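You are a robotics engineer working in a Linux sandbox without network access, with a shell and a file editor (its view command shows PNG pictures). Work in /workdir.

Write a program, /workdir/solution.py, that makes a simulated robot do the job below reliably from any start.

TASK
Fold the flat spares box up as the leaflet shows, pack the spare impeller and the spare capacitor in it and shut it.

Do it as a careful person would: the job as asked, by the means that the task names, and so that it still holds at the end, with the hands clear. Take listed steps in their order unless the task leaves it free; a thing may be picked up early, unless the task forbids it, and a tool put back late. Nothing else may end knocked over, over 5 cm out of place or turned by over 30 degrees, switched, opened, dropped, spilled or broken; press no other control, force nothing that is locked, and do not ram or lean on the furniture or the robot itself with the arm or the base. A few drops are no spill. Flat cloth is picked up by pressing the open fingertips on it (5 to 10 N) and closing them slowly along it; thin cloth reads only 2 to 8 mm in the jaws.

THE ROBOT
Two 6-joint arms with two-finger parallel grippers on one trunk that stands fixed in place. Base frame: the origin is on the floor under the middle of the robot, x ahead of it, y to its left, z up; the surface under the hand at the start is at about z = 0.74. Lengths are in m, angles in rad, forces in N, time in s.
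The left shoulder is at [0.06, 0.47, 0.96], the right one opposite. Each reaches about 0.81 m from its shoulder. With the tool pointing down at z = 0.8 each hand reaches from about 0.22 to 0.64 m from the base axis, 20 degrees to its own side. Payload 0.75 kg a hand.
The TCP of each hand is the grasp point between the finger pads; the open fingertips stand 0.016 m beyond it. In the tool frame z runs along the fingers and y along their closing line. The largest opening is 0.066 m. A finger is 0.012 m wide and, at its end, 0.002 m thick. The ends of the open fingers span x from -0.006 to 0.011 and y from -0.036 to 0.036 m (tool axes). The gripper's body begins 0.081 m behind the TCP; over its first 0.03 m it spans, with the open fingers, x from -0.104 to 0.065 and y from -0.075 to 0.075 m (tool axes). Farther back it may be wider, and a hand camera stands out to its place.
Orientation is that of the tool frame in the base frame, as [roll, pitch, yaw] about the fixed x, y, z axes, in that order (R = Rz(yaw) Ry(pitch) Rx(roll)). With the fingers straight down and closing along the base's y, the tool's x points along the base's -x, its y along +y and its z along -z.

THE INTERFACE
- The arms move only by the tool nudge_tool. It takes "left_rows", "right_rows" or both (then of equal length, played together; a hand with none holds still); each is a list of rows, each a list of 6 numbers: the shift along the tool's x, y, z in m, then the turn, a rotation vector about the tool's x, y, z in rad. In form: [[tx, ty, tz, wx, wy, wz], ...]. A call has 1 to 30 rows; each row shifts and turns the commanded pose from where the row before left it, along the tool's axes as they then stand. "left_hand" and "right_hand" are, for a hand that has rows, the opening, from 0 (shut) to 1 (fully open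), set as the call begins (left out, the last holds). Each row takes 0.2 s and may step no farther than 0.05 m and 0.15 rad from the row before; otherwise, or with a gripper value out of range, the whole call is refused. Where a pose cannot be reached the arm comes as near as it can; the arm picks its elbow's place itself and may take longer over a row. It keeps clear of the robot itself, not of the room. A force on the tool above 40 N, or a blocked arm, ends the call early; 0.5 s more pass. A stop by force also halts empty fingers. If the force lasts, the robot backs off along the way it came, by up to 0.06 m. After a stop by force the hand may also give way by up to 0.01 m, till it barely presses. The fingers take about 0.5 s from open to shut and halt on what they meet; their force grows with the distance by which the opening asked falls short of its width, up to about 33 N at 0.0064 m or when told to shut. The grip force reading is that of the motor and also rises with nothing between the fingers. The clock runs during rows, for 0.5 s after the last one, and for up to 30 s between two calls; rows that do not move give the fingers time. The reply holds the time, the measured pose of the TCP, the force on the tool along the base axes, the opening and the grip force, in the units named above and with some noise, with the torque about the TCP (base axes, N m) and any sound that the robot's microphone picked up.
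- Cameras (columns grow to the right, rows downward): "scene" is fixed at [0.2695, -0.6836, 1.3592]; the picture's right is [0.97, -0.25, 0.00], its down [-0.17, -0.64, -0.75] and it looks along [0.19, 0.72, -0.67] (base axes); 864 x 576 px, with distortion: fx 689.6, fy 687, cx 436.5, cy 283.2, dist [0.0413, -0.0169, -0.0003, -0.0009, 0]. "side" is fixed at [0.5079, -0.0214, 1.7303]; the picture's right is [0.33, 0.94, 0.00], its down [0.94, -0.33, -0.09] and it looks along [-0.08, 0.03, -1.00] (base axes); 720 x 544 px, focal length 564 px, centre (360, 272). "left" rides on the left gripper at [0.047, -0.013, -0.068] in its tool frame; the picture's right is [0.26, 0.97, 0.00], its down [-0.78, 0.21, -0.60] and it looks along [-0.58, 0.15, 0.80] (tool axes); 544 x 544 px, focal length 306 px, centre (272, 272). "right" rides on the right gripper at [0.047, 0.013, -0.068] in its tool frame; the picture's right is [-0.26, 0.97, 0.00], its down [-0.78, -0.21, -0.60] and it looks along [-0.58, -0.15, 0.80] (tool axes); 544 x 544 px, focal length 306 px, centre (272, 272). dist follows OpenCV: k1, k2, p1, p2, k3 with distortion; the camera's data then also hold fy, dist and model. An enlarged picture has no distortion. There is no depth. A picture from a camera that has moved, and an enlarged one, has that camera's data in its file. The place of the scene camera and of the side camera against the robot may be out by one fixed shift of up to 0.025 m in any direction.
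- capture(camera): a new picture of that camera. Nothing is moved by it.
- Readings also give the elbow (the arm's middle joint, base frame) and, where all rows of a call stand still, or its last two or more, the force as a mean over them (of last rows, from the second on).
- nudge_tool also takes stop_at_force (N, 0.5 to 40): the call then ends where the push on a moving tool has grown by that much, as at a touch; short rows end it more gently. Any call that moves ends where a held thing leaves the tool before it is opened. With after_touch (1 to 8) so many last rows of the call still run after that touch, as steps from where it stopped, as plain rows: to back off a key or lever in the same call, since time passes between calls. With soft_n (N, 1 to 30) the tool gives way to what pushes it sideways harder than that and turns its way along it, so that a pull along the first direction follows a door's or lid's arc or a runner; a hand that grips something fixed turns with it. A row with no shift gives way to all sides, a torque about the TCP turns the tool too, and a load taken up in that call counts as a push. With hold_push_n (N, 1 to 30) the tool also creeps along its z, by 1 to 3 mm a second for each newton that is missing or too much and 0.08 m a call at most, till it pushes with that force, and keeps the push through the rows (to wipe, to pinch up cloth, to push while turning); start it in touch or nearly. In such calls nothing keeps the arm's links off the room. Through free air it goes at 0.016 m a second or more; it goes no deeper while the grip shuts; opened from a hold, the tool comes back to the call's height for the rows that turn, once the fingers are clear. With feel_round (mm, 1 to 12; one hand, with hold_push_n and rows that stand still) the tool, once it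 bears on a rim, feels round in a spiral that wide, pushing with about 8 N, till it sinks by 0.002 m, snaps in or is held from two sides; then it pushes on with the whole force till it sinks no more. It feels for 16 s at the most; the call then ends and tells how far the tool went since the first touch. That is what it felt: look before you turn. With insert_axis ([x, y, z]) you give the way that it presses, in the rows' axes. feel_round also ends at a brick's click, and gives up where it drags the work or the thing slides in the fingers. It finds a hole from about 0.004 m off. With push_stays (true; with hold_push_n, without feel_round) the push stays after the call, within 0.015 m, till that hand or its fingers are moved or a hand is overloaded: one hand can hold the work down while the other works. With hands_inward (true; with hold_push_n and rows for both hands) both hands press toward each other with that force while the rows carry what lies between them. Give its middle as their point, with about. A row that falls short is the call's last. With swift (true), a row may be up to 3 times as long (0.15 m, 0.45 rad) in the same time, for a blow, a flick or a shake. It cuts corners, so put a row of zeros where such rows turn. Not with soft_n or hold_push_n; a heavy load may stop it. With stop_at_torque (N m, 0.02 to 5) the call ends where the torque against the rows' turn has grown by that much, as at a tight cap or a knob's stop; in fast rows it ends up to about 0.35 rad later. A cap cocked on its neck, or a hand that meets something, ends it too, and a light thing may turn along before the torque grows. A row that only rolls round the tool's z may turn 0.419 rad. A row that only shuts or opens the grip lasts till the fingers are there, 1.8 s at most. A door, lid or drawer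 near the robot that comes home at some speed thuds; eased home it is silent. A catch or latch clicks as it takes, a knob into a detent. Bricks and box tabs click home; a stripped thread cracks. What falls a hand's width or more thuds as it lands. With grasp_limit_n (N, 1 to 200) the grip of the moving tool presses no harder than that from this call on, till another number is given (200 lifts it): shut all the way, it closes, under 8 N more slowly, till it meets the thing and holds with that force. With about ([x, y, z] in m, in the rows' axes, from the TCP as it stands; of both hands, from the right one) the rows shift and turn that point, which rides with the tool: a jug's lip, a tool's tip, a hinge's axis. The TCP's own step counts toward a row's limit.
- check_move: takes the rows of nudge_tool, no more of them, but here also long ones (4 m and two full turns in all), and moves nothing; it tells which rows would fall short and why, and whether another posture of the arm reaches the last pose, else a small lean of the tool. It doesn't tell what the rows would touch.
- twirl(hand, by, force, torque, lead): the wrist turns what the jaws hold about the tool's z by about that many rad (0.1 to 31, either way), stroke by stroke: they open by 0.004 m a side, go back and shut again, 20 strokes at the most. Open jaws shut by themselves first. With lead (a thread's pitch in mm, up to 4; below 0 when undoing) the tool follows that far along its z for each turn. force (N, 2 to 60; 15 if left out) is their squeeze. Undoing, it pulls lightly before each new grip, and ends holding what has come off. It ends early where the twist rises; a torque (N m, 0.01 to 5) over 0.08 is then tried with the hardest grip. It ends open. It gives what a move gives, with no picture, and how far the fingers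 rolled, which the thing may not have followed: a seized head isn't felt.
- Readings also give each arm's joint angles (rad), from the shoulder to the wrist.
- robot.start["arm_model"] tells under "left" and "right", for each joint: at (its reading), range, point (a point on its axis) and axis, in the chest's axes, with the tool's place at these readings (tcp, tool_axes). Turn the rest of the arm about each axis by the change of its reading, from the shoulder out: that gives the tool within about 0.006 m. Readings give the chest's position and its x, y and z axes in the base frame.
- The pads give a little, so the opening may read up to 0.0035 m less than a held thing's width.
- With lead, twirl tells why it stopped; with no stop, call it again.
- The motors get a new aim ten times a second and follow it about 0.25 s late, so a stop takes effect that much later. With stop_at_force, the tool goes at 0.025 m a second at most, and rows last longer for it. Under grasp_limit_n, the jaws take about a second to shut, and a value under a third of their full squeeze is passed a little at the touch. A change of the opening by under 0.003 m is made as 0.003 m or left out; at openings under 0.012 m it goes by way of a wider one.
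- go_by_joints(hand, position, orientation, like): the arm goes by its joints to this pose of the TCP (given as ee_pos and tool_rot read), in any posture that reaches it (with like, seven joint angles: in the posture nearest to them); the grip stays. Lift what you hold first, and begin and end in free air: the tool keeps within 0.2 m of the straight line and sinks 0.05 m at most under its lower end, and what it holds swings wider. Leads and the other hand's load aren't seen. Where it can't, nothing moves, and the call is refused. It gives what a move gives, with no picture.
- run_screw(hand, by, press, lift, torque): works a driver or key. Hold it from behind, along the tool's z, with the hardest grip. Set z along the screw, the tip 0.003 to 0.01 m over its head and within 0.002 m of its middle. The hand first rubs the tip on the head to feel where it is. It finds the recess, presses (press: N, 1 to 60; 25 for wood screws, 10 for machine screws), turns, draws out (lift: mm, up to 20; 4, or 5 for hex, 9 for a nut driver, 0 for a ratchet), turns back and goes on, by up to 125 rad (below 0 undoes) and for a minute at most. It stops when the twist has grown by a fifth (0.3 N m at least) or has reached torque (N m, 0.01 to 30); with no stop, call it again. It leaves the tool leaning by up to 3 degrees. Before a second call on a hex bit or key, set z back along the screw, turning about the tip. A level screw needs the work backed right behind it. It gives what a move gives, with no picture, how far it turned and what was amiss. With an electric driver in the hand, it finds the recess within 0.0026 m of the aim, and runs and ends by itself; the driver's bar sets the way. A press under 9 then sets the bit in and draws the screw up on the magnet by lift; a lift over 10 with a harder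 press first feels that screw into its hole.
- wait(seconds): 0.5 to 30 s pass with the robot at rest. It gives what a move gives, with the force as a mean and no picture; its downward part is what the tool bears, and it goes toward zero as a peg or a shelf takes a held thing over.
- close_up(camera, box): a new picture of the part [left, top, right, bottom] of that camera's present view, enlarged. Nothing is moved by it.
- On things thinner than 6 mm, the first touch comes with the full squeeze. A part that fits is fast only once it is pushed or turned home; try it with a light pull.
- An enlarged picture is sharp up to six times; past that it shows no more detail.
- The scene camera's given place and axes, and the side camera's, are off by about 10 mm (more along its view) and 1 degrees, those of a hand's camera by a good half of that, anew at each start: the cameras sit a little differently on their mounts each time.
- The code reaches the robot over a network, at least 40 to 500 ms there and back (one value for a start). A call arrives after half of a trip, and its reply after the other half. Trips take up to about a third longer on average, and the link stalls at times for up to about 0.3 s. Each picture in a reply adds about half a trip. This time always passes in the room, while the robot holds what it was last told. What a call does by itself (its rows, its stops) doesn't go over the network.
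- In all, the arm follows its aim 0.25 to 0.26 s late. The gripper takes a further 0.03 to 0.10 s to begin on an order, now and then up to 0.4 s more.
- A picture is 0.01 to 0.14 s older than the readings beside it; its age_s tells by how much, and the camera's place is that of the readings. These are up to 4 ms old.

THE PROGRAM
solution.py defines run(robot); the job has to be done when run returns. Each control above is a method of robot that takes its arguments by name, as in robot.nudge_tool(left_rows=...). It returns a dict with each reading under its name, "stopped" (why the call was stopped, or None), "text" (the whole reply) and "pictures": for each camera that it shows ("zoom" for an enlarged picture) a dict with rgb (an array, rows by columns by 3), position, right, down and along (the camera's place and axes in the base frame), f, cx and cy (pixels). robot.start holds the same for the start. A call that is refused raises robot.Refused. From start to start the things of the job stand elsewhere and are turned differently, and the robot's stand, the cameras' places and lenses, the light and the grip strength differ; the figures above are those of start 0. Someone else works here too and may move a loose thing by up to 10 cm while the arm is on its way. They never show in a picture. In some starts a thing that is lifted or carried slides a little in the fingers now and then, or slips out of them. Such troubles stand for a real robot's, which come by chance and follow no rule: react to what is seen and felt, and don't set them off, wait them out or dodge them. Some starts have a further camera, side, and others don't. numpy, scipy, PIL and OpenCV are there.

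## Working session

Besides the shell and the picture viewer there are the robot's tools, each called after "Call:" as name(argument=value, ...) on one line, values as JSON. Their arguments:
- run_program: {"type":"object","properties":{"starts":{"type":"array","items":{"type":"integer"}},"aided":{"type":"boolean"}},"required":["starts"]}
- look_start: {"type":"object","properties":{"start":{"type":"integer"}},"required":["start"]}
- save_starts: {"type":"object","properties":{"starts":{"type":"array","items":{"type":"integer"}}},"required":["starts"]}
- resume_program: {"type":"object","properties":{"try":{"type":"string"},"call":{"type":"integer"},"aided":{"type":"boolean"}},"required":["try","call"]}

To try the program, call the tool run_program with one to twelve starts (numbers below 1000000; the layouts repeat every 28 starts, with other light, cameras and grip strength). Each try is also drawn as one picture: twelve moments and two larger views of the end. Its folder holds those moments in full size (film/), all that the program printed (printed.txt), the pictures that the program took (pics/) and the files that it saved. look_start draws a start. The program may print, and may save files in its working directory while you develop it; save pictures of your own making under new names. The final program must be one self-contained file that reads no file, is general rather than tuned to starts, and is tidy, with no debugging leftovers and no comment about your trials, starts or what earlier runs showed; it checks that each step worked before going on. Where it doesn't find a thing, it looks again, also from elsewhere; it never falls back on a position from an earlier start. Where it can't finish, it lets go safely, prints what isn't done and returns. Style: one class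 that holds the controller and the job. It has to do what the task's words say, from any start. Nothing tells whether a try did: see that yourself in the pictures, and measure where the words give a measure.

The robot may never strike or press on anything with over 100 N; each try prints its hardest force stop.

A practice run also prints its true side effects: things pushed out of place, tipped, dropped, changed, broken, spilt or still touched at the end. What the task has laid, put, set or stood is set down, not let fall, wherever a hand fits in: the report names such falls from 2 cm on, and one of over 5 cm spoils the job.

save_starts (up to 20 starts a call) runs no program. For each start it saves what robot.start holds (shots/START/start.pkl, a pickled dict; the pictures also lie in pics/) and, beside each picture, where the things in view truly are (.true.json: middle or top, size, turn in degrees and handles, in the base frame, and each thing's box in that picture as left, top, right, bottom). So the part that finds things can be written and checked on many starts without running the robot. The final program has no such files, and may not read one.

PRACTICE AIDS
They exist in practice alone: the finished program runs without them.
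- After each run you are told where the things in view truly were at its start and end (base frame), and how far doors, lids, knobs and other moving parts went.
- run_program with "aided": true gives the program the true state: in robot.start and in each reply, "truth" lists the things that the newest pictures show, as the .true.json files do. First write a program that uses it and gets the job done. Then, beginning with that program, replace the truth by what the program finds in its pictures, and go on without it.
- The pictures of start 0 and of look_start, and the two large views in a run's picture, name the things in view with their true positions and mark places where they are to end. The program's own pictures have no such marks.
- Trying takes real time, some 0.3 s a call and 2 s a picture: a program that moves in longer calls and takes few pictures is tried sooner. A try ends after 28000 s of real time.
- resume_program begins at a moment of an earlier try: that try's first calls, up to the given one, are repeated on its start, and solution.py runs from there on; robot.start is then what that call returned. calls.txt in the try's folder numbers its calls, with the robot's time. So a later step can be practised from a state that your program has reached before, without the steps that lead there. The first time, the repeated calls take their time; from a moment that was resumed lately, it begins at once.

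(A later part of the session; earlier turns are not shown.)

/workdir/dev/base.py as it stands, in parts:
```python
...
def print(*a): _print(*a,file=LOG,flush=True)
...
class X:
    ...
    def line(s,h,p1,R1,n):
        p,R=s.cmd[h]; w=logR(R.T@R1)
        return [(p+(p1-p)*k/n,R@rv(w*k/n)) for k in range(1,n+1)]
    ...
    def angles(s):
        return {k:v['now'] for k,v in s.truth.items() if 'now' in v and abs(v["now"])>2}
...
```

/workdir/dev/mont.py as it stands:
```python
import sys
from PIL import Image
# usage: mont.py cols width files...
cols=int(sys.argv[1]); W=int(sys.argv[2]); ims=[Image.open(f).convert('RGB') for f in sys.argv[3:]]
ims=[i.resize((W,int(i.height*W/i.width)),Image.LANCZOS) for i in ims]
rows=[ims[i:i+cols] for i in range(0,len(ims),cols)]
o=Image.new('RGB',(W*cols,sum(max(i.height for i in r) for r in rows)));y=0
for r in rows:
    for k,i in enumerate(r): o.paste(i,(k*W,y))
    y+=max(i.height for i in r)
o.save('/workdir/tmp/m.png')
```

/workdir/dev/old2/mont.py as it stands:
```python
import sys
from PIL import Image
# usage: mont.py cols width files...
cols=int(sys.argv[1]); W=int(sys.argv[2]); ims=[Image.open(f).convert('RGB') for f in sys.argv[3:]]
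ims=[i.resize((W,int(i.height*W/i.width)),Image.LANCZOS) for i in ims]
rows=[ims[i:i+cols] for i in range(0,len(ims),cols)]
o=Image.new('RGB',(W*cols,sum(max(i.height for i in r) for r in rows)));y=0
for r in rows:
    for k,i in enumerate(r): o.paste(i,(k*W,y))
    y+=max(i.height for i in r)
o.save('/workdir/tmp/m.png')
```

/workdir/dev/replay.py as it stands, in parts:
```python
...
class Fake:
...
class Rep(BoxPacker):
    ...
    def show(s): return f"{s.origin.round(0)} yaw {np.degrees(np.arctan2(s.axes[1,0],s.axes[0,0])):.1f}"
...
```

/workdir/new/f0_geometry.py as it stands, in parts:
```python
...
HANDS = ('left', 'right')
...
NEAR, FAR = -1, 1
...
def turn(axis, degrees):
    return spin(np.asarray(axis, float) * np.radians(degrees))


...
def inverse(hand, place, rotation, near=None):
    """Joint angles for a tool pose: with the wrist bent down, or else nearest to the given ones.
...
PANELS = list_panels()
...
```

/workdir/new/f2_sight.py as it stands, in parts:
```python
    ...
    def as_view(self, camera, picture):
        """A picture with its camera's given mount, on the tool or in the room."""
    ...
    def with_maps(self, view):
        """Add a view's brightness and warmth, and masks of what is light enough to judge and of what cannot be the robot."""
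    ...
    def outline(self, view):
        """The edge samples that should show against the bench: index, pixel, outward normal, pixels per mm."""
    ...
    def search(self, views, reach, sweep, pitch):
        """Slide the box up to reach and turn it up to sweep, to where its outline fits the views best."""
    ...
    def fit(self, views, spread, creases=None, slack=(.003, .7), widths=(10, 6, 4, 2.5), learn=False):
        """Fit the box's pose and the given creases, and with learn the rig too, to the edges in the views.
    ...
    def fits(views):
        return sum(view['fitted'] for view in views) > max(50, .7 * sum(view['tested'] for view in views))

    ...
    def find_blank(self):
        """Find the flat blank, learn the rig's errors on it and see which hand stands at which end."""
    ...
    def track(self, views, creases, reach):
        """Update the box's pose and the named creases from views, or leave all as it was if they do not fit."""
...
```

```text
truly, at the end (base frame, m): flat spares box middle [0.392, -0.088, 0.741], turned 1.0 degrees; spare impeller middle [0.426, -0.092, 0.755], turned 34.0 degrees; flat spares box inside top [0.392, -0.086, 0.743], turned 1.0 degrees; spare capacitor middle [0.333, -0.088, 0.755], turned -179.0 degrees; flat spares box wall top middle [0.392, -0.161, 0.789], turned to 86.0 degrees (shut 90.0, open 0.0); flat spares box left front ear middle [0.325, -0.162, 0.765], turned to 89.6 degrees (shut 90.0, open 0.0); flat spares box front wall middle [0.392, -0.164, 0.765], turned to 89.4 degrees (shut 90.0, open 0.0); flat spares box inner wall middle [0.392, -0.157, 0.766], turned to 93.1 degrees (shut 90.0, open 0.0); flat spares box lid flap middle [0.392, -0.153, 0.765], turned to 85.4 degrees (shut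 90.0, open 0.0); flat spares box right front ear middle [0.46, -0.16, 0.765], turned to 89.6 degrees (shut 90.0, open 0.0); flat spares box lid middle [0.392, -0.081, 0.786], turned to 94.3 degrees (shut 90.0, open 0.0); flat spares box left side middle [0.295, -0.089, 0.765], turned to 89.6 degrees (shut 90.0, open 0.0); flat spares box left lid wing middle [0.302, -0.084, 0.768], turned to 96.5 degrees (shut 90.0, open 0.0); flat spares box right lid wing middle [0.481, -0.082, 0.768], turned to 97.9 degrees (shut 90.0, open 0.0); flat spares box right side middle [0.488, -0.086, 0.765], turned to 89.5 degrees (shut 90.0, open 0.0); flat spares box left back ear middle [0.321, -0.015, 0.765], turned to 89.4 degrees (shut 90.0, open 0.0)
truly, parts that move: flat spares box left back ear turns from 90 (shut) to 0 (open) degrees: 0 at the start, -63.9 to 159.3 on the way, 89.4 at the end; flat spares box left lid wing turns from 90 (shut) to 0 (open) degrees: 0 at the start, 0 to 165.3 on the way, 96.5 at the end; flat spares box back wall turns from 90 (shut) to 0 (open) degrees: -0 at the start, -2.8 to 90.5 on the way, 87.5 at the end; flat spares box lid turns from 90 (shut) to 0 (open) degrees: 0 at the start, -0.5 to 94.3 on the way, 94.3 at the end; flat spares box left side turns from 90 (shut) to 0 (open) degrees: 0 at the start, -0.6 to 156.1 on the way, 89.6 at the end; flat spares box left front ear turns from 90 (shut) to 0 (open) degrees: -0 at the start, -63.9 to 160 on the way, 89.6 at the end; flat spares box lid flap turns from 90 (shut) to 0 (open) degrees: 0 at the start, 0 to 106.1 on the way, 85.4 at the end; flat spares box wall top turns from 90 (shut) to 0 (open) degrees: -0 at the start, -0 to 98.7 on the way, 86 at the end
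The box is folded, packed and shut.

start 103: the program ran to its end; ended at 1016 s after 588 calls; force stops 0; side effects: none; picture: runs/092_start103/film.png
truly, at the start (base frame, m): flat spares box middle [0.459, 0.047, 0.741], turned 161.0 degrees; spare impeller middle [0.528, -0.331, 0.752], turned -12.0 degrees; flat spares box inside top [0.459, 0.046, 0.743], turned 161.0 degrees; spare capacitor middle [0.326, 0.219, 0.752], turned 106.0 degrees; flat spares box right front ear middle [0.38, 0.184, 0.741], turned to -0.0 degrees (shut 90.0, open 0.0); flat spares box right side middle [0.346, 0.087, 0.741], turned to 0.0 degrees (shut 90.0, open 0.0); flat spares box front wall middle [0.492, 0.142, 0.741], turned to -0.0 degrees (shut 90.0, open 0.0); flat spares box wall top middle [0.501, 0.167, 0.741], turned to -0.0 degrees (shut 90.0, open 0.0); flat spares box inner wall middle [0.51, 0.192, 0.741], turned to 0.0 degrees (shut 90.0, open 0.0); flat spares box right lid wing middle [0.29, -0.103, 0.741], turned to 0.0 degrees (shut 90.0, open 0.0); flat spares box lid middle [0.394, -0.137, 0.741], turned to 0.0 degrees (shut 90.0, open 0.0); flat spares box lid flap middle [0.364, -0.222, 0.741], turned to 0.0 degrees (shut 90.0, open 0.0); flat spares box right back ear middle [0.313, -0.007, 0.741], turned to 0.0 degrees (shut 90.0, open 0.0); flat spares box back wall middle [0.426, -0.047, 0.741], turned to -0.0 degrees (shut 90.0, open 0.0); flat spares box left lid wing middle [0.497, -0.176, 0.741], turned to 0.0 degrees (shut 90.0, open 0.0); flat spares box left front ear middle [0.606, 0.104, 0.741], turned to -0.0 degrees (shut 90.0, open 0.0)
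truly, at the end (base frame, m): flat spares box middle [0.389, 0.091, 0.741], turned -180.0 degrees; spare impeller middle [0.369, 0.093, 0.755], turned -31.0 degrees; flat spares box inside top [0.389, 0.089, 0.743], turned -180.0 degrees; spare capacitor middle [0.448, 0.092, 0.755], turned 1.0 degrees; flat spares box wall top middle [0.389, 0.165, 0.789], turned to 85.4 degrees (shut 90.0, open 0.0); flat spares box right front ear middle [0.321, 0.164, 0.765], turned to 89.6 degrees (shut 90.0, open 0.0); flat spares box front wall middle [0.389, 0.168, 0.765], turned to 89.4 degrees (shut 90.0, open 0.0); flat spares box inner wall middle [0.389, 0.161, 0.766], turned to 93.7 degrees (shut 90.0, open 0.0); flat spares box lid flap middle [0.389, 0.156, 0.764], turned to 85.2 degrees (shut 90.0, open 0.0); flat spares box left front ear middle [0.456, 0.165, 0.765], turned to 89.6 degrees (shut 90.0, open 0.0); flat spares box lid middle [0.389, 0.084, 0.786], turned to 94.4 degrees (shut 90.0, open 0.0); flat spares box right side middle [0.292, 0.091, 0.765], turned to 89.7 degrees (shut 90.0, open 0.0); flat spares box right lid wing middle [0.298, 0.086, 0.768], turned to 95.5 degrees (shut 90.0, open 0.0); flat spares box left lid wing middle [0.478, 0.087, 0.768], turned to 98.2 degrees (shut 90.0, open 0.0); flat spares box left side middle [0.485, 0.091, 0.765], turned to 89.5 degrees (shut 90.0, open 0.0); flat spares box right back ear middle [0.319, 0.017, 0.765], turned to 89.4 degrees (shut 90.0, open 0.0)
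truly, parts that move: flat spares box right front ear turns from 90 (shut) to 0 (open) degrees: -0 at the start, -63.1 to 159.7 on the way, 89.6 at the end; flat spares box right side turns from 90 (shut) to 0 (open) degrees: 0 at the start, -0.6 to 156 on the way, 89.7 at the end; flat spares box front wall turns from 90 (shut) to 0 (open) degrees: -0 at the start, -0 to 90.7 on the way, 89.4 at the end; flat spares box wall top turns from 90 (shut) to 0 (open) degrees: -0 at the start, -0 to 98.5 on the way, 85.4 at the end; flat spares box inner wall turns from 90 (shut) to 0 (open) degrees: 0 at the start, 0 to 109.6 on the way, 93.7 at the end; flat spares box right lid wing turns from 90 (shut) to 0 (open) degrees: 0 at the start, 0 to 162.8 on the way, 95.5 at the end; flat spares box lid turns from 90 (shut) to 0 (open) degrees: 0 at the start, -0.7 to 94.4 on the way, 94.4 at the end; flat spares box lid flap turns from 90 (shut) to 0 (open) degrees: 0 at the start, 0 to 112.5 on the way, 85.2 at the end
The box is folded, packed and shut.
```

View /workdir/runs/092_start100/film.png

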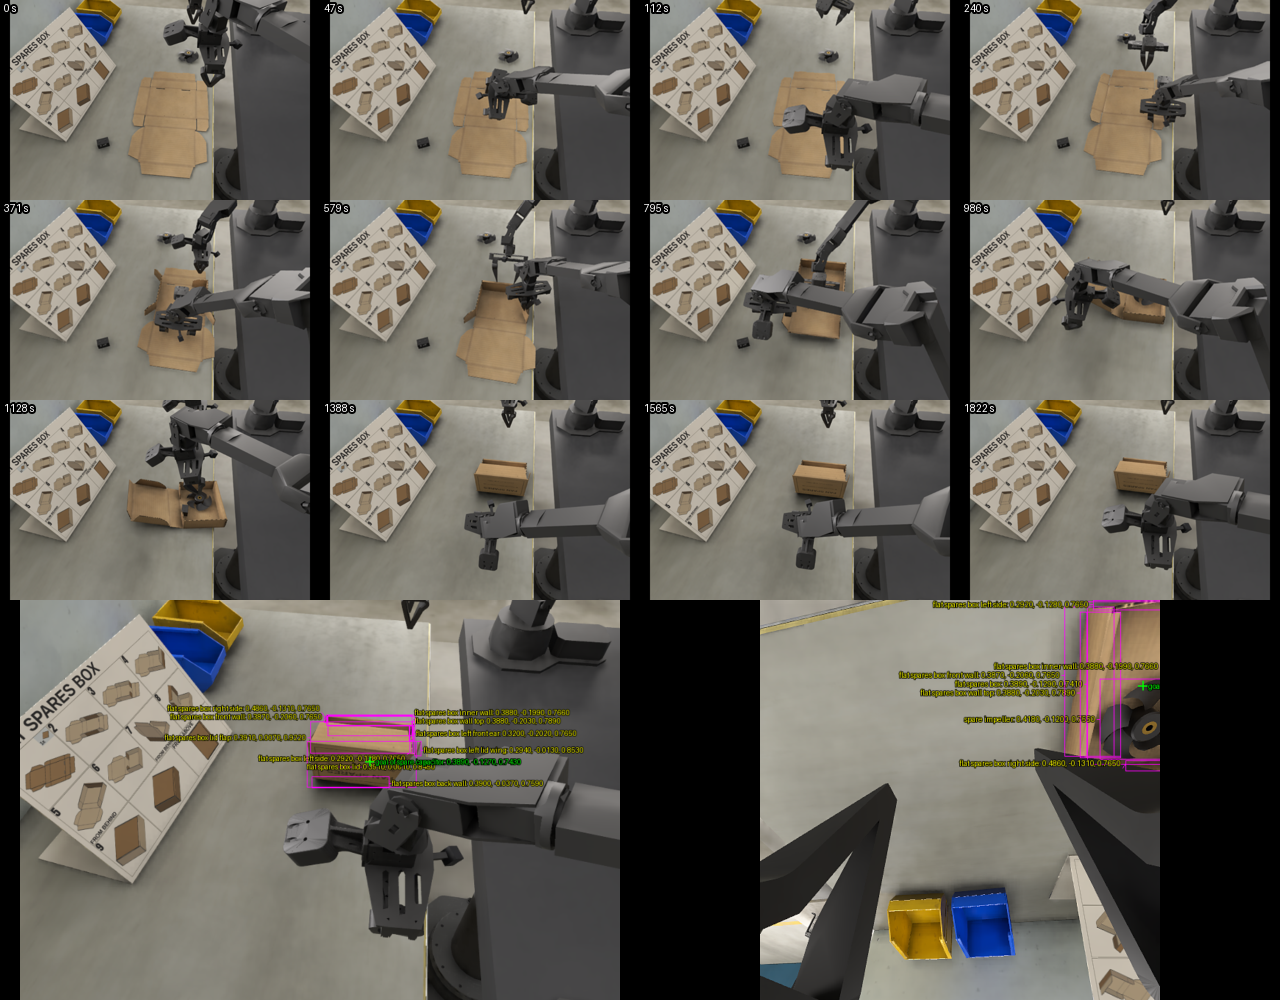

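```bash
cd /workdir; ls runs/092_start100; ls runs/092_start100/pics | grep png | awk -F_ '$1>470' | tr '\n' ' '; echo; grep -n -v "nudge_tool$\|capture$\|close_up$" runs/092_start100/calls.txt | tail -30 | cut -c1-200
```

```text
calls.txt
film
film.png
pics
printed.txt
solution.py
471_zoom.png 472_zoom.png 475_left.png 476_right.png 477_zoom.png 478_zoom.png 490_left.png 491_right.png 492_zoom.png 493_zoom.png 495_left.png 496_right.png 497_zoom.png 498_zoom.png 503_left.png 504_right.png 505_zoom.png 506_zoom.png 511_right.png 519_left.png 520_right.png 521_zoom.png 522_zoom.png 534_right.png 538_left.png 548_left.png 553_left.png 556_left.png 569_left.png 577_left.png 578_right.png 579_zoom.png 580_zoom.png 581_left.png 582_right.png 583_scene.png 584_side.png 595_left.png 599_left.png 600_right.png 601_zoom.png 602_zoom.png 603_left.png 604_right.png 605_scene.png 606_side.png 609_left.png 610_right.png 611_scene.png 612_side.png 616_left.png 617_right.png 618_zoom.png 619_zoom.png 624_left.png 625_right.png 626_zoom.png 627_zoom.png 630_left.png 631_right.png 632_zoom.png 633_zoom.png 656_left.png 657_right.png 658_zoom.png 659_zoom.png 660_left.png 661_right.png 662_scene.png 663_side.png 665_left.png 666_right.png 667_zoom.png 668_zoom.png 673_left.png 674_right.png 675_zoom.png 676_zoom.png 679_left.png 680_right.png 681_zoom.png 682_zoom.png 702_left.png 703_right.png 704_zoom.png 705_zoom.png 706_left.png 707_right.png 708_scene.png 709_side.png 711_left.png 712_right.png 713_zoom.png 714_zoom.png 719_left.png 720_right.png 721_zoom.png 722_zoom.png 725_left.png 726_right.png 727_zoom.png 728_zoom.png 749_left.png 750_right.png 751_zoom.png 752_zoom.png 753_left.png 754_right.png 755_scene.png 756_side.png 758_left.png 759_right.png 760_zoom.png 761_zoom.png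 766_left.png 767_right.png 768_zoom.png 769_zoom.png 772_left.png 773_right.png 774_zoom.png 775_zoom.png 795_left.png 796_right.png 797_zoom.png 798_zoom.png 799_left.png 800_right.png 801_scene.png 802_side.png 811_left.png 812_right.png 813_zoom.png 814_zoom.png 816_left.png 817_right.png 818_zoom.png 819_zoom.png 824_left.png 825_right.png 826_zoom.png 827_zoom.png 830_left.png 831_right.png 832_zoom.png 833_zoom.png 853_left.png 854_right.png 855_zoom.png 856_zoom.png 857_left.png 858_right.png 859_scene.png 860_side.png 862_left.png 863_right.png 864_zoom.png 865_zoom.png 870_left.png 871_right.png 872_zoom.png 873_zoom.png 876_left.png 877_right.png 878_zoom.png 879_zoom.png 899_left.png 900_right.png 901_zoom.png 902_zoom.png 903_left.png 904_right.png 905_scene.png 906_side.png 908_left.png 909_right.png 910_zoom.png 911_zoom.png 916_left.png 917_right.png 918_zoom.png 919_zoom.png 922_left.png 923_right.png 924_zoom.png 925_zoom.png 945_left.png 946_right.png 947_zoom.png 948_zoom.png 949_left.png 950_right.png 951_scene.png 952_side.png 954_left.png 955_right.png 956_zoom.png 957_zoom.png 962_left.png 963_right.png 964_zoom.png 965_zoom.png 968_left.png 969_right.png 970_zoom.png 971_zoom.png 991_left.png 992_right.png 993_zoom.png 994_zoom.png 995_left.png 996_right.png 997_scene.png 998_side.png 
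1:1 1.0 s go_by_joints
2:2 2.2 s go_by_joints
140:140 300.3 s wait
152:152 329.3 s wait
174:174 364.9 s wait
185:185 389.7 s wait
214:214 446.7 s wait
286:286 582.6 s wait
297:297 607.4 s wait
395:395 775.5 s wait
416:416 811.6 s wait
435:435 843.5 s wait
490:490 977.3 s go_by_joints
491:491 978.5 s go_by_joints
590:590 1191.7 s go_by_joints
591:591 1192.9 s go_by_joints
597:597 1216.7 s wait
642:642 1295.7 s wait
688:688 1374.6 s wait
733:733 1453.9 s wait
745:745 1469.1 s go_by_joints
748:748 1473.2 s go_by_joints
790:790 1552.3 s wait
836:836 1632.7 s wait
882:882 1712.9 s wait
928:928 1793.2 s wait
940:940 1809.0 s go_by_joints
943:943 1813.2 s go_by_joints
```

```bash
cd /workdir; python dev/mont.py 4 330 runs/092_start100/pics/{538_left,548_left,553_left,556_left,569_left,577_left,578_right,584_side,595_left,600_right,612_side,632_zoom}.png; sed -n '470,600p' runs/092_start100/calls.txt | awk '{printf "%s:%s:%s ", $1,$2,substr($4,1,3)}'
```

```text
470:920.5:clo 471:921.2:clo 472:926.1:nud 473:927.5:nud 474:929.6:nud 475:931.5:nud 476:933.5:nud 477:935.0:nud 478:937.0:nud 479:940.3:nud 480:947.3:nud 481:953.5:nud 482:953.9:cap 483:961.2:nud 484:963.7:nud 485:969.1:nud 486:969.5:cap 487:971.8:nud 488:973.1:nud 489:976.1:nud 490:977.3:go_ 491:978.5:go_ 492:980.2:nud 493:982.0:nud 494:983.9:nud 495:985.9:nud 496:986.3:cap 497:993.7:nud 498:1000.8:nud 499:1003.4:nud 500:1003.8:cap 501:1011.2:nud 502:1017.7:nud 503:1018.2:cap 504:1020.5:nud 505:1021.8:nud 506:1024.8:nud 507:1026.7:nud 508:1028.3:nud 509:1032.9:nud 510:1034.0:nud 511:1036.2:nud 512:1037.7:nud 513:1039.5:nud 514:1041.8:nud 515:1042.3:cap 516:1049.5:nud 517:1052.5:nud 518:1053.8:nud 519:1056.7:nud 520:1058.7:nud 521:1060.2:nud 522:1063.5:nud 523:1063.9:cap 524:1064.6:cap 525:1065.2:clo 526:1065.9:clo 527:1066.6:cap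 528:1067.3:cap 529:1068.0:cap 530:1068.6:cap 531:1074.0:nud 532:1075.4:nud 533:1077.1:nud 534:1079.0:nud 535:1081.0:nud 536:1082.5:nud 537:1084.3:nud 538:1087.5:nud 539:1094.5:nud 540:1100.2:nud 541:1100.7:cap 542:1107.8:nud 543:1110.8:nud 544:1115.1:nud 545:1115.5:cap 546:1116.2:cap 547:1116.9:clo 548:1117.6:clo 549:1118.3:cap 550:1119.0:cap 551:1119.7:cap 552:1120.3:cap 553:1122.1:nud 554:1125.9:nud 555:1126.3:cap 556:1127.0:cap 557:1127.7:cap 558:1128.3:cap 559:1132.3:nud 560:1133.5:nud 561:1136.5:nud 562:1137.0:cap 563:1137.6:cap 564:1138.3:clo 565:1139.0:clo 566:1140.9:nud 567:1142.8:nud 568:1148.9:nud 569:1150.9:nud 570:1151.3:cap 571:1152.0:cap 572:1152.6:clo 573:1153.3:clo 574:1157.4:nud 575:1162.3:nud 576:1162.8:cap 577:1163.4:cap 578:1164.1:clo 579:1164.8:clo 580:1166.4:nud 581:1168.0:nud 582:1169.1:nud 583:1171.5:nud 584:1177.0:nud 585:1180.5:nud 586:1182.1:nud 587:1183.4:nud 588:1188.2:nud 589:1190.6:nud 590:1191.7:go_ 591:1192.9:go_ 592:1196.9:nud 593:1202.2:nud 594:1205.9:nud 595:1207.8:nud 596:1210.8:nud 597:1216.7:wai 598:1218.9:nud 599:1221.4:nud 600:1224.4:nud 
```

View /workdir/tmp/m.png

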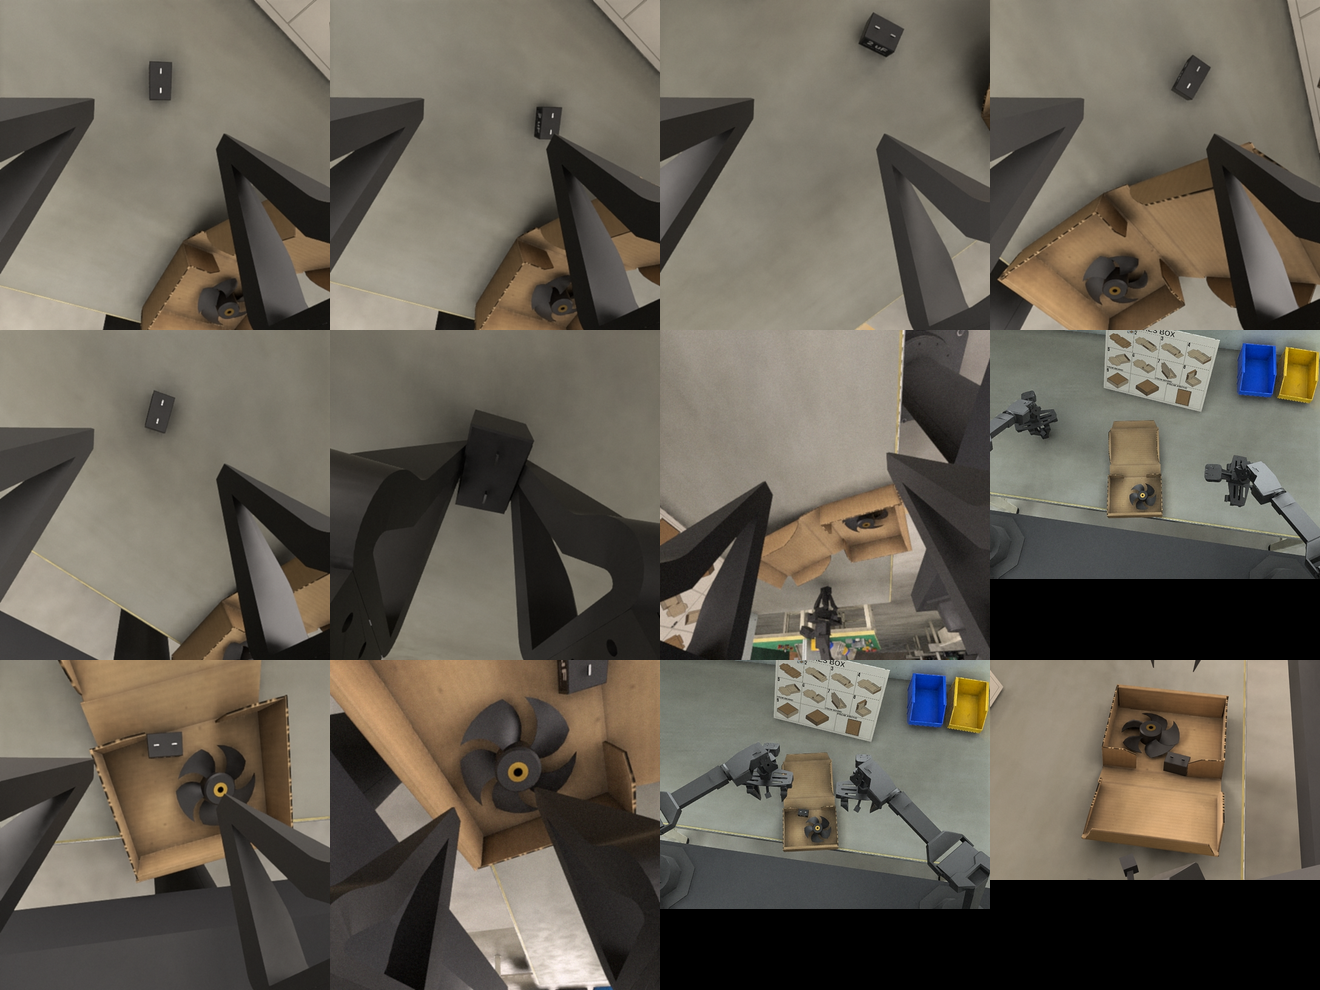

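```bash
cd /workdir; cat dev/replay.py | head -40; cat runs/092_start100/pics/522_zoom.json | head -c 600; echo; python - <<'E'
import json,numpy as np,cv2
from PIL import Image
# re-project zooms into the side camera's full view
def load(n):
    d=json.load(open(f'/workdir/runs/092_start100/pics/{n}.json')); return np.array(Image.open(f'/workdir/runs/092_start100/pics/{n}.png').convert('RGB')),d
im,d=load('584_side'); print(d)
E
```

```text
"""Replay find_blank on the pictures of a run."""
import sys,glob,json,pickle,os,re,numpy as np
from PIL import Image
src=''.join(open(f).read() for f in sorted(glob.glob(os.environ.get('SRC','/workdir/new')+'/f[0-8]_*.py')))
exec(src,globals())
def load(f):
    d=json.load(open(f[:-4]+'.json')); d['rgb']=np.array(Image.open(f).convert('RGB')); return d
class Fake:
    class Refused(Exception): pass
    def __init__(s,run):
        n=int(run.rstrip('/').split('start')[-1]); s.files=sorted(glob.glob(run+'/pics/*.png'))
        st=pickle.load(open(f'/workdir/shots/{n if os.path.exists(f"/workdir/shots/{n}") else 0}/start.pkl','rb'))
        s.mount={}
        for h in HANDS:
            p=st['pictures'][h]; R=Rotation.from_euler('xyz',st[h+'_tool_rot']).as_matrix()
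            s.mount[h]=(R.T@(np.array(p['position'])-st[h+'_ee_pos']),R.T@np.column_stack([p['right'],p['down'],p['along']]))
        s.start=dict(st); s.start['pictures']={f.split('_')[-1][:-4]:load(f) for f in s.files if '/000_' in f}
        s.files=[f for f in s.files if '/000_' not in f]
class Rep(BoxPacker):
    def restart(s,h): s.joints[h]=np.zeros(6)
    def swing_joints(s,ends,gaps=None): s.joints.update(ends)
    def call(s,c,**k):
        f=s.robot.files.pop(0); name=f.split('_')[-1][:-4]; p=load(f); s.reply=dict(s.reply)
        assert name==(k['camera'] if c=='capture' else 'zoom'),(f,c,k)
        if name in HANDS:
            m=s.robot.mount[name]; R=Rotation.from_matrix(np.column_stack([p['right'],p['down'],p['along']])@m[1].T)
            s.reply[name+'_ee_pos']=np.array(p['position'])-R.apply(m[0]); s.reply[name+'_tool_rot']=R.as_euler('xyz')
            s.reply[name+'_joint angles']=np.insert(s.joints[name],2,0); s.reply[name+'_finger_gap']=.066
        return {'pictures':{name:p}}
    def show(s): return f"{s.origin.round(0)} yaw {np.degrees(np.arctan2(s.axes[1,0],s.axes[0,0])):.1f}"
    def calibrate(s,views,reach):
        print(' before',s.show(),'mounts',[s.rig[RIG[h]][6:].round(3) for h in HANDS]); ok=super().calibrate(views,reach); s.views=views
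        print(' calib',ok,s.show(),' '.join(f"{v['fitted']}/{v['tested']}" for v in views)); print('   slack',[round(float(np.linalg.norm(v['slack'][3:])),1) for v in views]); print('   rig',s.rig.round(3)[:24].tolist()); return ok
if __name__=='__main__':
    np.set_printoptions(suppress=True,linewidth=200)
    for run in sys.argv[1:]:
        print(run); s=Rep(Fake(run))
        try: s.find_blank()
        except Exception as e: print('FAIL',repr(e))
{"position": [0.02, -0.0721, 1.9994], "right": [0.1427, -0.9898, 0.0], "down": [-0.9275, -0.1338, -0.3491], "along": [0.3455, 0.0498, -0.9371], "f": 1545.8, "cx": 387.9, "cy": 254.4, "age_s": 0.093}
{'position': [0.02, -0.0721, 1.9994], 'right': [0.1427, -0.9898, 0.0], 'down': [-0.9275, -0.1338, -0.3491], 'along': [0.3455, 0.0498, -0.9371], 'f': 747.3, 'cx': 360.0, 'cy': 272.0, 'age_s': 0.094}
```

```bash
cd /workdir; python - <<'E'
import json,numpy as np,cv2
from PIL import Image,ImageDraw
def load(n):
    d=json.load(open(f'/workdir/runs/092_start100/pics/{n}.json')); return np.array(Image.open(f'/workdir/runs/092_start100/pics/{n}.png').convert('RGB')),d
_,ref=load('584_side')
out=[]
for n in ('506_zoom','522_zoom','580_zoom','584_side','602_zoom','612_side'):
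    im,d=load(n); s=1.5*ref['f']/d['f']
    M=np.array([[s,0,1.5*(ref['cx']-180)-s*d['cx']],[0,s,1.5*(ref['cy']-150)-s*d['cy']]])
    w=Image.fromarray(cv2.warpAffine(im,M,(440,440))); dr=ImageDraw.Draw(w); dr.text((4,4),n,fill='red')
    for k in range(0,440,100): dr.line((k,0,k,440),fill='cyan'); dr.line((0,k,440,k),fill='cyan')
    w.save(f'tmp/w_{n}.png'); out.append(f'tmp/w_{n}.png')
import os; os.system('python dev/mont.py 3 400 '+' '.join(out))
E
```

```text
(no output)
```

View /workdir/tmp/m.png

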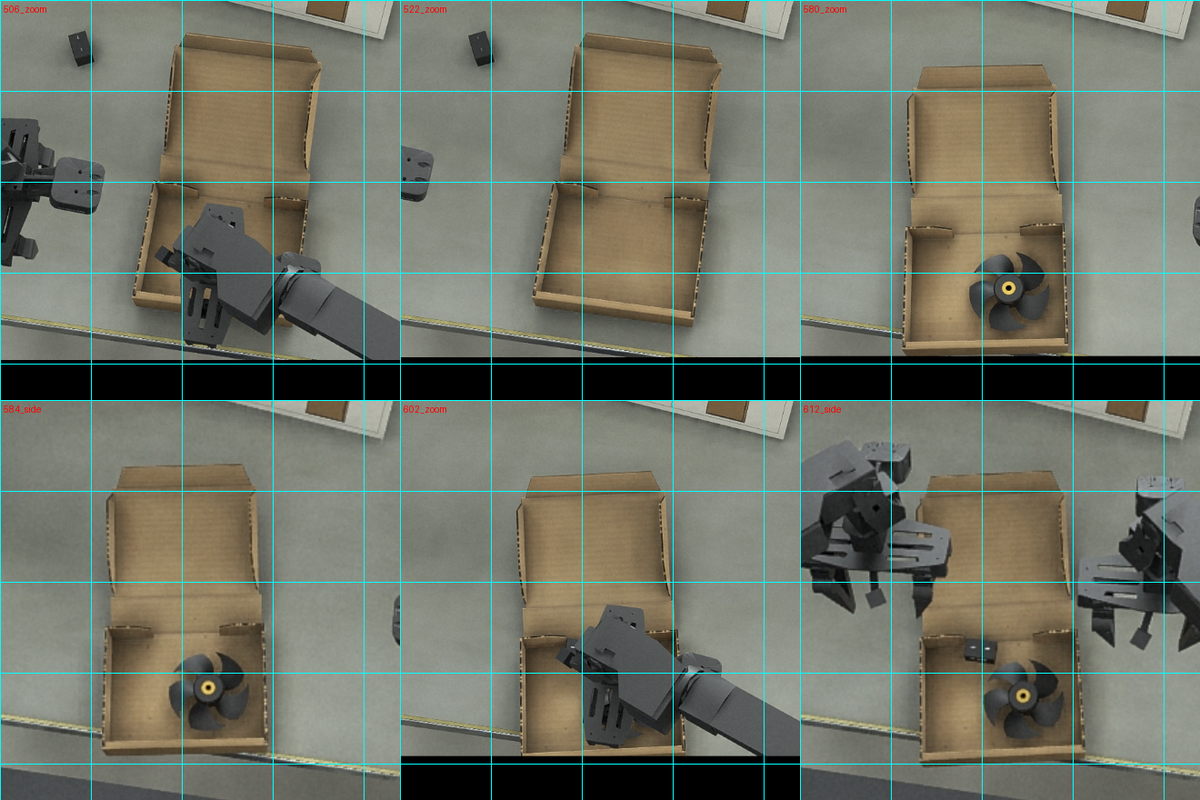

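```bash
cd /workdir; cat > dev/r100.py <<'E'
import sys; sys.path.insert(0,'/workdir/dev')
from replay import *
import replay
np.set_printoptions(suppress=True,linewidth=200,precision=1)
run='runs/092_start100'
s=Rep(Fake(run)); 
if os.path.exists('tmp/r100.pkl'): s.rig,s.origin,s.axes,s.table=pickle.load(open('tmp/r100.pkl','rb'))
else:
    s.find_blank(); pickle.dump((s.rig,s.origin,s.axes,s.table),open('tmp/r100.pkl','wb'))
def V(n,cam=None):
    f=glob.glob(f'{run}/pics/{n}_*.png')[0]; name=f.split('_')[-1][:-4]; p=load(f); cam=cam or name
    if name in HANDS:
        m=s.robot.mount[name]; R=Rotation.from_matrix(np.column_stack([p['right'],p['down'],p['along']])@m[1].T)
        s.reply=dict(s.reply); pos=np.array(p['position'])-R.apply(m[0])
        s.reply[name+'_ee_pos']=pos; s.reply[name+'_tool_rot']=R.as_euler('xyz')
        s.reply[name+'_joint angles']=np.insert(inverse(name,pos*1000,R.as_matrix()),2,0)
    return s.with_maps(s.as_view(cam,p))
def nominal():
    s.origin=np.array([370.,0,s.table]); s.axes=turn(Z,-90)
    s.angles={k:89.6 for k in PANELS if k!='base' and k[0]!='tab'}; s.angles.update(back=36.,lid=0.,flap=50.)
    for side in (NEAR,FAR): s.angles['wing',side]=95.
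if __name__=='__main__':
    nominal()
    vs=[V(519),V(520),V(521,'scene'),V(522,'side')]
    print(s.track(vs,{k:5. for k in s.angles},0),s.show(),[(v['fitted'],v['tested']) for v in vs],{k:round(a) for k,a in s.angles.items()})
    st=s.origin,s.axes,dict(s.angles)
    for group,reach in (([(577,),(578,),(579,'scene'),(580,'side')],0),([(581,),(582,),(583,),(584,)],120.),([(603,),(604,),(605,),(606,)],120.),([(609,),(610,),(611,),(612,)],120.)):
        s.origin,s.axes,s.angles=st[0].copy(),st[1],dict(st[2])
        vs=[V(*g) for g in group]
        if reach: s.search(vs,reach,30.,10.); print('  coarse',s.show())
        s.search(vs,16.,5.,2.5); e=s.fit(vs,(.005,.03,5.,1.),{k:2. for k in s.angles})
        print(group[0],s.fits(vs),s.show(),[(v['fitted'],v['tested']) for v in vs],e[2:5]*[1000,1,1],{k:round(s.angles[k]) for k in ('back','lid')})
    ims=[]
    for n in (538,548,556,569):
        s.origin,s.axes,s.angles=st[0].copy(),st[1],dict(st[2])
        v=V(n); im=v['rgb'].copy()
        for p in s.outline(v)[1]: cv2.circle(im,tuple(p.astype(int)),2,(255,0,0),-1)
        ims.append(im)
    Image.fromarray(cv2.resize(np.hstack(ims),None,fx=.6,fy=.6)).save('tmp/m.png')
E
timeout 550 python dev/r100.py 2>&1 | tail -9 | cut -c1-420
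```

```text
   rig [-0.009, -0.001, 0.001, 0.033, -0.033, 0.038, -0.001, -0.0, -0.012, -4.467, 3.587, -3.489, 0.007, 0.005, -0.002, -0.038, -0.024, -0.07, 0.005, -0.006, -0.004, 6.736, 0.901, -2.537]
True [374.  -2. 739.] yaw -89.5 [(np.int64(214), np.int64(218)), (np.int64(0), np.int64(0)), (np.int64(143), np.int64(187)), (np.int64(292), np.int64(295))] {'front': 87, 'top': 98, 'inner': 89, 'back': 33, 'lid': 1, 'flap': 59, ('side', -1): 89, ('front ear', -1): 90, ('back ear', -1): 90, ('wing', -1): 95, ('side', 1): 91, ('front ear', 1): 90, ('back ear', 1): 94, ('wing', 1): 103}
(577,) False [389. -14. 739.] yaw -88.0 [(np.int64(0), np.int64(0)), (np.int64(7), np.int64(191)), (np.int64(3), np.int64(245)), (np.int64(1), np.int64(254))] [17.6  2.4  3.2] {'back': 34, 'lid': 1}
  coarse [324.  41. 739.] yaw -80.9
(581,) True [321.  38. 739.] yaw -80.4 [(np.int64(0), np.int64(0)), (np.int64(154), np.int64(249)), (np.int64(138), np.int64(275)), (np.int64(338), np.int64(364))] [2.4 1.2 1.3] {'back': 28, 'lid': -1}
  coarse [314.  21. 739.] yaw -80.9
(603,) False [313.  17. 739.] yaw -78.8 [(np.int64(16), np.int64(54)), (np.int64(37), np.int64(51)), (np.int64(41), np.int64(199)), (np.int64(316), np.int64(349))] [3. 1. 1.] {'back': 31, 'lid': -2}
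  coarse [314.  21. 739.] yaw -80.9
(609,) False [312.  17. 739.] yaw -78.9 [(np.int64(71), np.int64(121)), (np.int64(59), np.int64(116)), (np.int64(150), np.int64(289)), (np.int64(306), np.int64(353))] [2.  1.1 0.8] {'back': 29, 'lid': -2}
```

View /workdir/tmp/m.png

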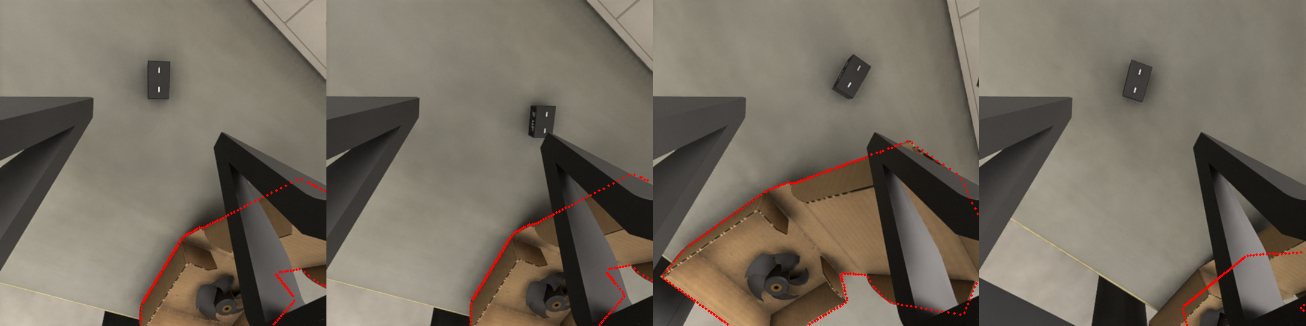

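```bash
cd /workdir; cat > dev/r100b.py <<'E'
from r100 import *
nominal()
vs=[V(519),V(520),V(521,'scene'),V(522,'side')]
s.track(vs,{k:5. for k in s.angles},0)
st=s.origin,s.axes,dict(s.angles)
ims=[]
for group in ([(581,),(582,),(583,),(584,)],[(603,),(604,),(605,),(606,)],[(609,),(610,),(611,),(612,)]):
  for cre in ({}, {'back':6.}, {'back':6.,'lid':5.,'flap':8.,('wing',NEAR):8.,('wing',FAR):8.}):
    s.origin,s.axes,s.angles=st[0].copy(),st[1],dict(st[2])
    vs=[V(*g) for g in group]
    ok=s.track(vs,{**{k:2. for k in s.angles},**cre},120.)
    print(group[0],ok,s.show(),[(int(v['fitted']),int(v['tested'])) for v in vs],[round(s.angles[k]) for k in ('back','lid','flap',('wing',NEAR),('wing',FAR))])
    if ok and not ims:
        for v in vs[1:]:
            im=v['rgb'].copy()
            for p in s.outline(v)[1]: cv2.circle(im,tuple(p.astype(int)),1,(255,0,0),-1)
            c=s.outline(v)[1].mean(0).astype(int); im=np.pad(im,((200,200),(200,200),(0,0)))
            ims.append(im[c[1]+30:c[1]+370,c[0]+30:c[0]+370])
Image.fromarray(cv2.resize(np.hstack(ims),None,fx=1.25,fy=1.25)).save('tmp/m.png')
E
cd dev; PYTHONPATH=/workdir/dev; cd ..; PYTHONPATH=dev timeout 550 python dev/r100b.py 2>&1 | tail -12 | cut -c1-220; grep -c . runs/090_start45/printed.txt; grep -n "see\|SEE" runs/090_start45/printed.txt | tail -3 | cut -c1-250; grep -n "def track" -A14 new/dv1.py | head -40
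```

```text
Traceback (most recent call last):
  File "/workdir/dev/r100b.py", line 1, in <module>
    from r100 import *
  File "/workdir/dev/r100.py", line 2, in <module>
    from replay import *
  File "/workdir/dev/replay.py", line 5, in <module>
    exec(src,globals())
    ~~~~^^^^^^^^^^^^^^^
  File "<string>", line 12, in <module>
ModuleNotFoundError: No module named 'cv2'
1
42:    def track(s,views,creases,reach):
43-        o,A=s.origin.copy(),dict(s.angles); ok=super().track(views,creases,reach); T=s.trueA()
44-        e=f"err {I(s.origin[:2]-np.array(s.truth['']['centre'][:2])*1000)} {(np.degrees(np.arctan2(s.axes[0,1],s.axes[1,1]))+s.truth['']['yaw']+180)%360-180:.1f}" if '' in s.truth else ''
45-        log('  see',s.where(),s.calls,'ok' if ok else 'FAIL',' '.join(f"{v['fitted']}/{v['tested']}" for v in views),'moved',I((s.origin-o)[:2]),e,' '.join(f'{short(k)}={s.angles.get(k,0):.0f}({T.get(k,np.nan):.0f})' for k,v in creases.items() if v>2.5 or abs(s.angles.get(k,0)-T.get(k,s.angles.get(k,0)))>4),s.info())
46-        if not ok or getattr(s,'keep_views',False): pickle.dump((views,o,s.axes,A,s.rig,creases,T),open(f'see{s.calls:03d}.pkl','wb'))
47-        return ok
48-    def calibrate(s,views,reach):
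49-        ok=super().calibrate(views,reach); log('calib',ok,' '.join(f"{v['fitted']}/{v['tested']}" for v in views),I(s.origin),s.info(),'slack',round(max(np.linalg.norm(v['slack'][3:]) for v in views),1))
50-        if not ok: pickle.dump((views,s.origin,s.axes,{},s.rig,{},{}),open(f'see{s.calls:03d}.pkl','wb'))
51-        return ok
52-    def as_view(s,*a): return None if DRY else super().as_view(*a)
53-    def locate(s,*a,**k): return True if DRY else super().locate(*a,**k)
54-    def gap(s,h): return {'holds':35,'let_go':35,'grip_ear_edges':40,'grip_front_wall':8,'squeeze_walls':8}.get(sys._getframe(1).f_code.co_name,2) if DRY else super().gap(h)
55-    def press(s,*a):
56-        if not DRY: super().press(*a)
```

View /workdir/tmp/m.png

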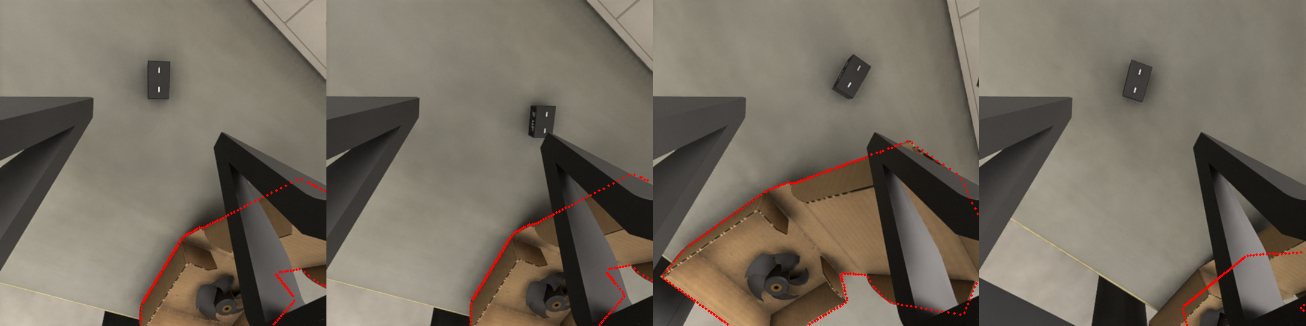

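```bash
cd /workdir; timeout 550 python dev/r100b.py 2>&1 | tail -12 | cut -c1-220; ls runs/090_start45 | grep -v pkl; grep -h "see carry_in" runs/08[79]*/log* runs/090*/log* 2>/dev/null | awk '{print $4}' | sort | uniq -c
```

```text
(581,) True [321.  38. 739.] yaw -80.4 [(0, 0), (154, 249), (138, 275), (338, 364)] [28, -1, 57, 92, 103]
(581,) True [321.  38. 739.] yaw -80.5 [(0, 0), (233, 240), (269, 279), (336, 345)] [15, 1, 58, 89, 104]
(581,) True [321.  38. 739.] yaw -80.5 [(0, 0), (238, 244), (290, 301), (339, 346)] [15, 1, 58, 86, 104]
(603,) False [374.  -2. 739.] yaw -89.5 [(16, 54), (37, 51), (41, 199), (316, 349)] [33, 1, 59, 95, 103]
(603,) True [313.  16. 739.] yaw -78.9 [(30, 68), (39, 50), (144, 202), (294, 331)] [16, 1, 59, 92, 103]
(603,) True [313.  16. 739.] yaw -78.9 [(31, 74), (39, 50), (143, 201), (307, 322)] [16, 0, 59, 86, 104]
(609,) False [374.  -2. 739.] yaw -89.5 [(71, 121), (59, 116), (150, 289), (306, 353)] [33, 1, 59, 95, 103]
(609,) True [313.  17. 739.] yaw -78.8 [(130, 138), (112, 116), (289, 290), (310, 358)] [15, 2, 59, 95, 104]
(609,) True [313.  17. 739.] yaw -78.9 [(135, 142), (114, 117), (285, 286), (312, 325)] [15, 2, 59, 87, 104]
calls.txt
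end.png
film
film.png
log.txt
pics
printed.txt
solution.py
     50 ok
```

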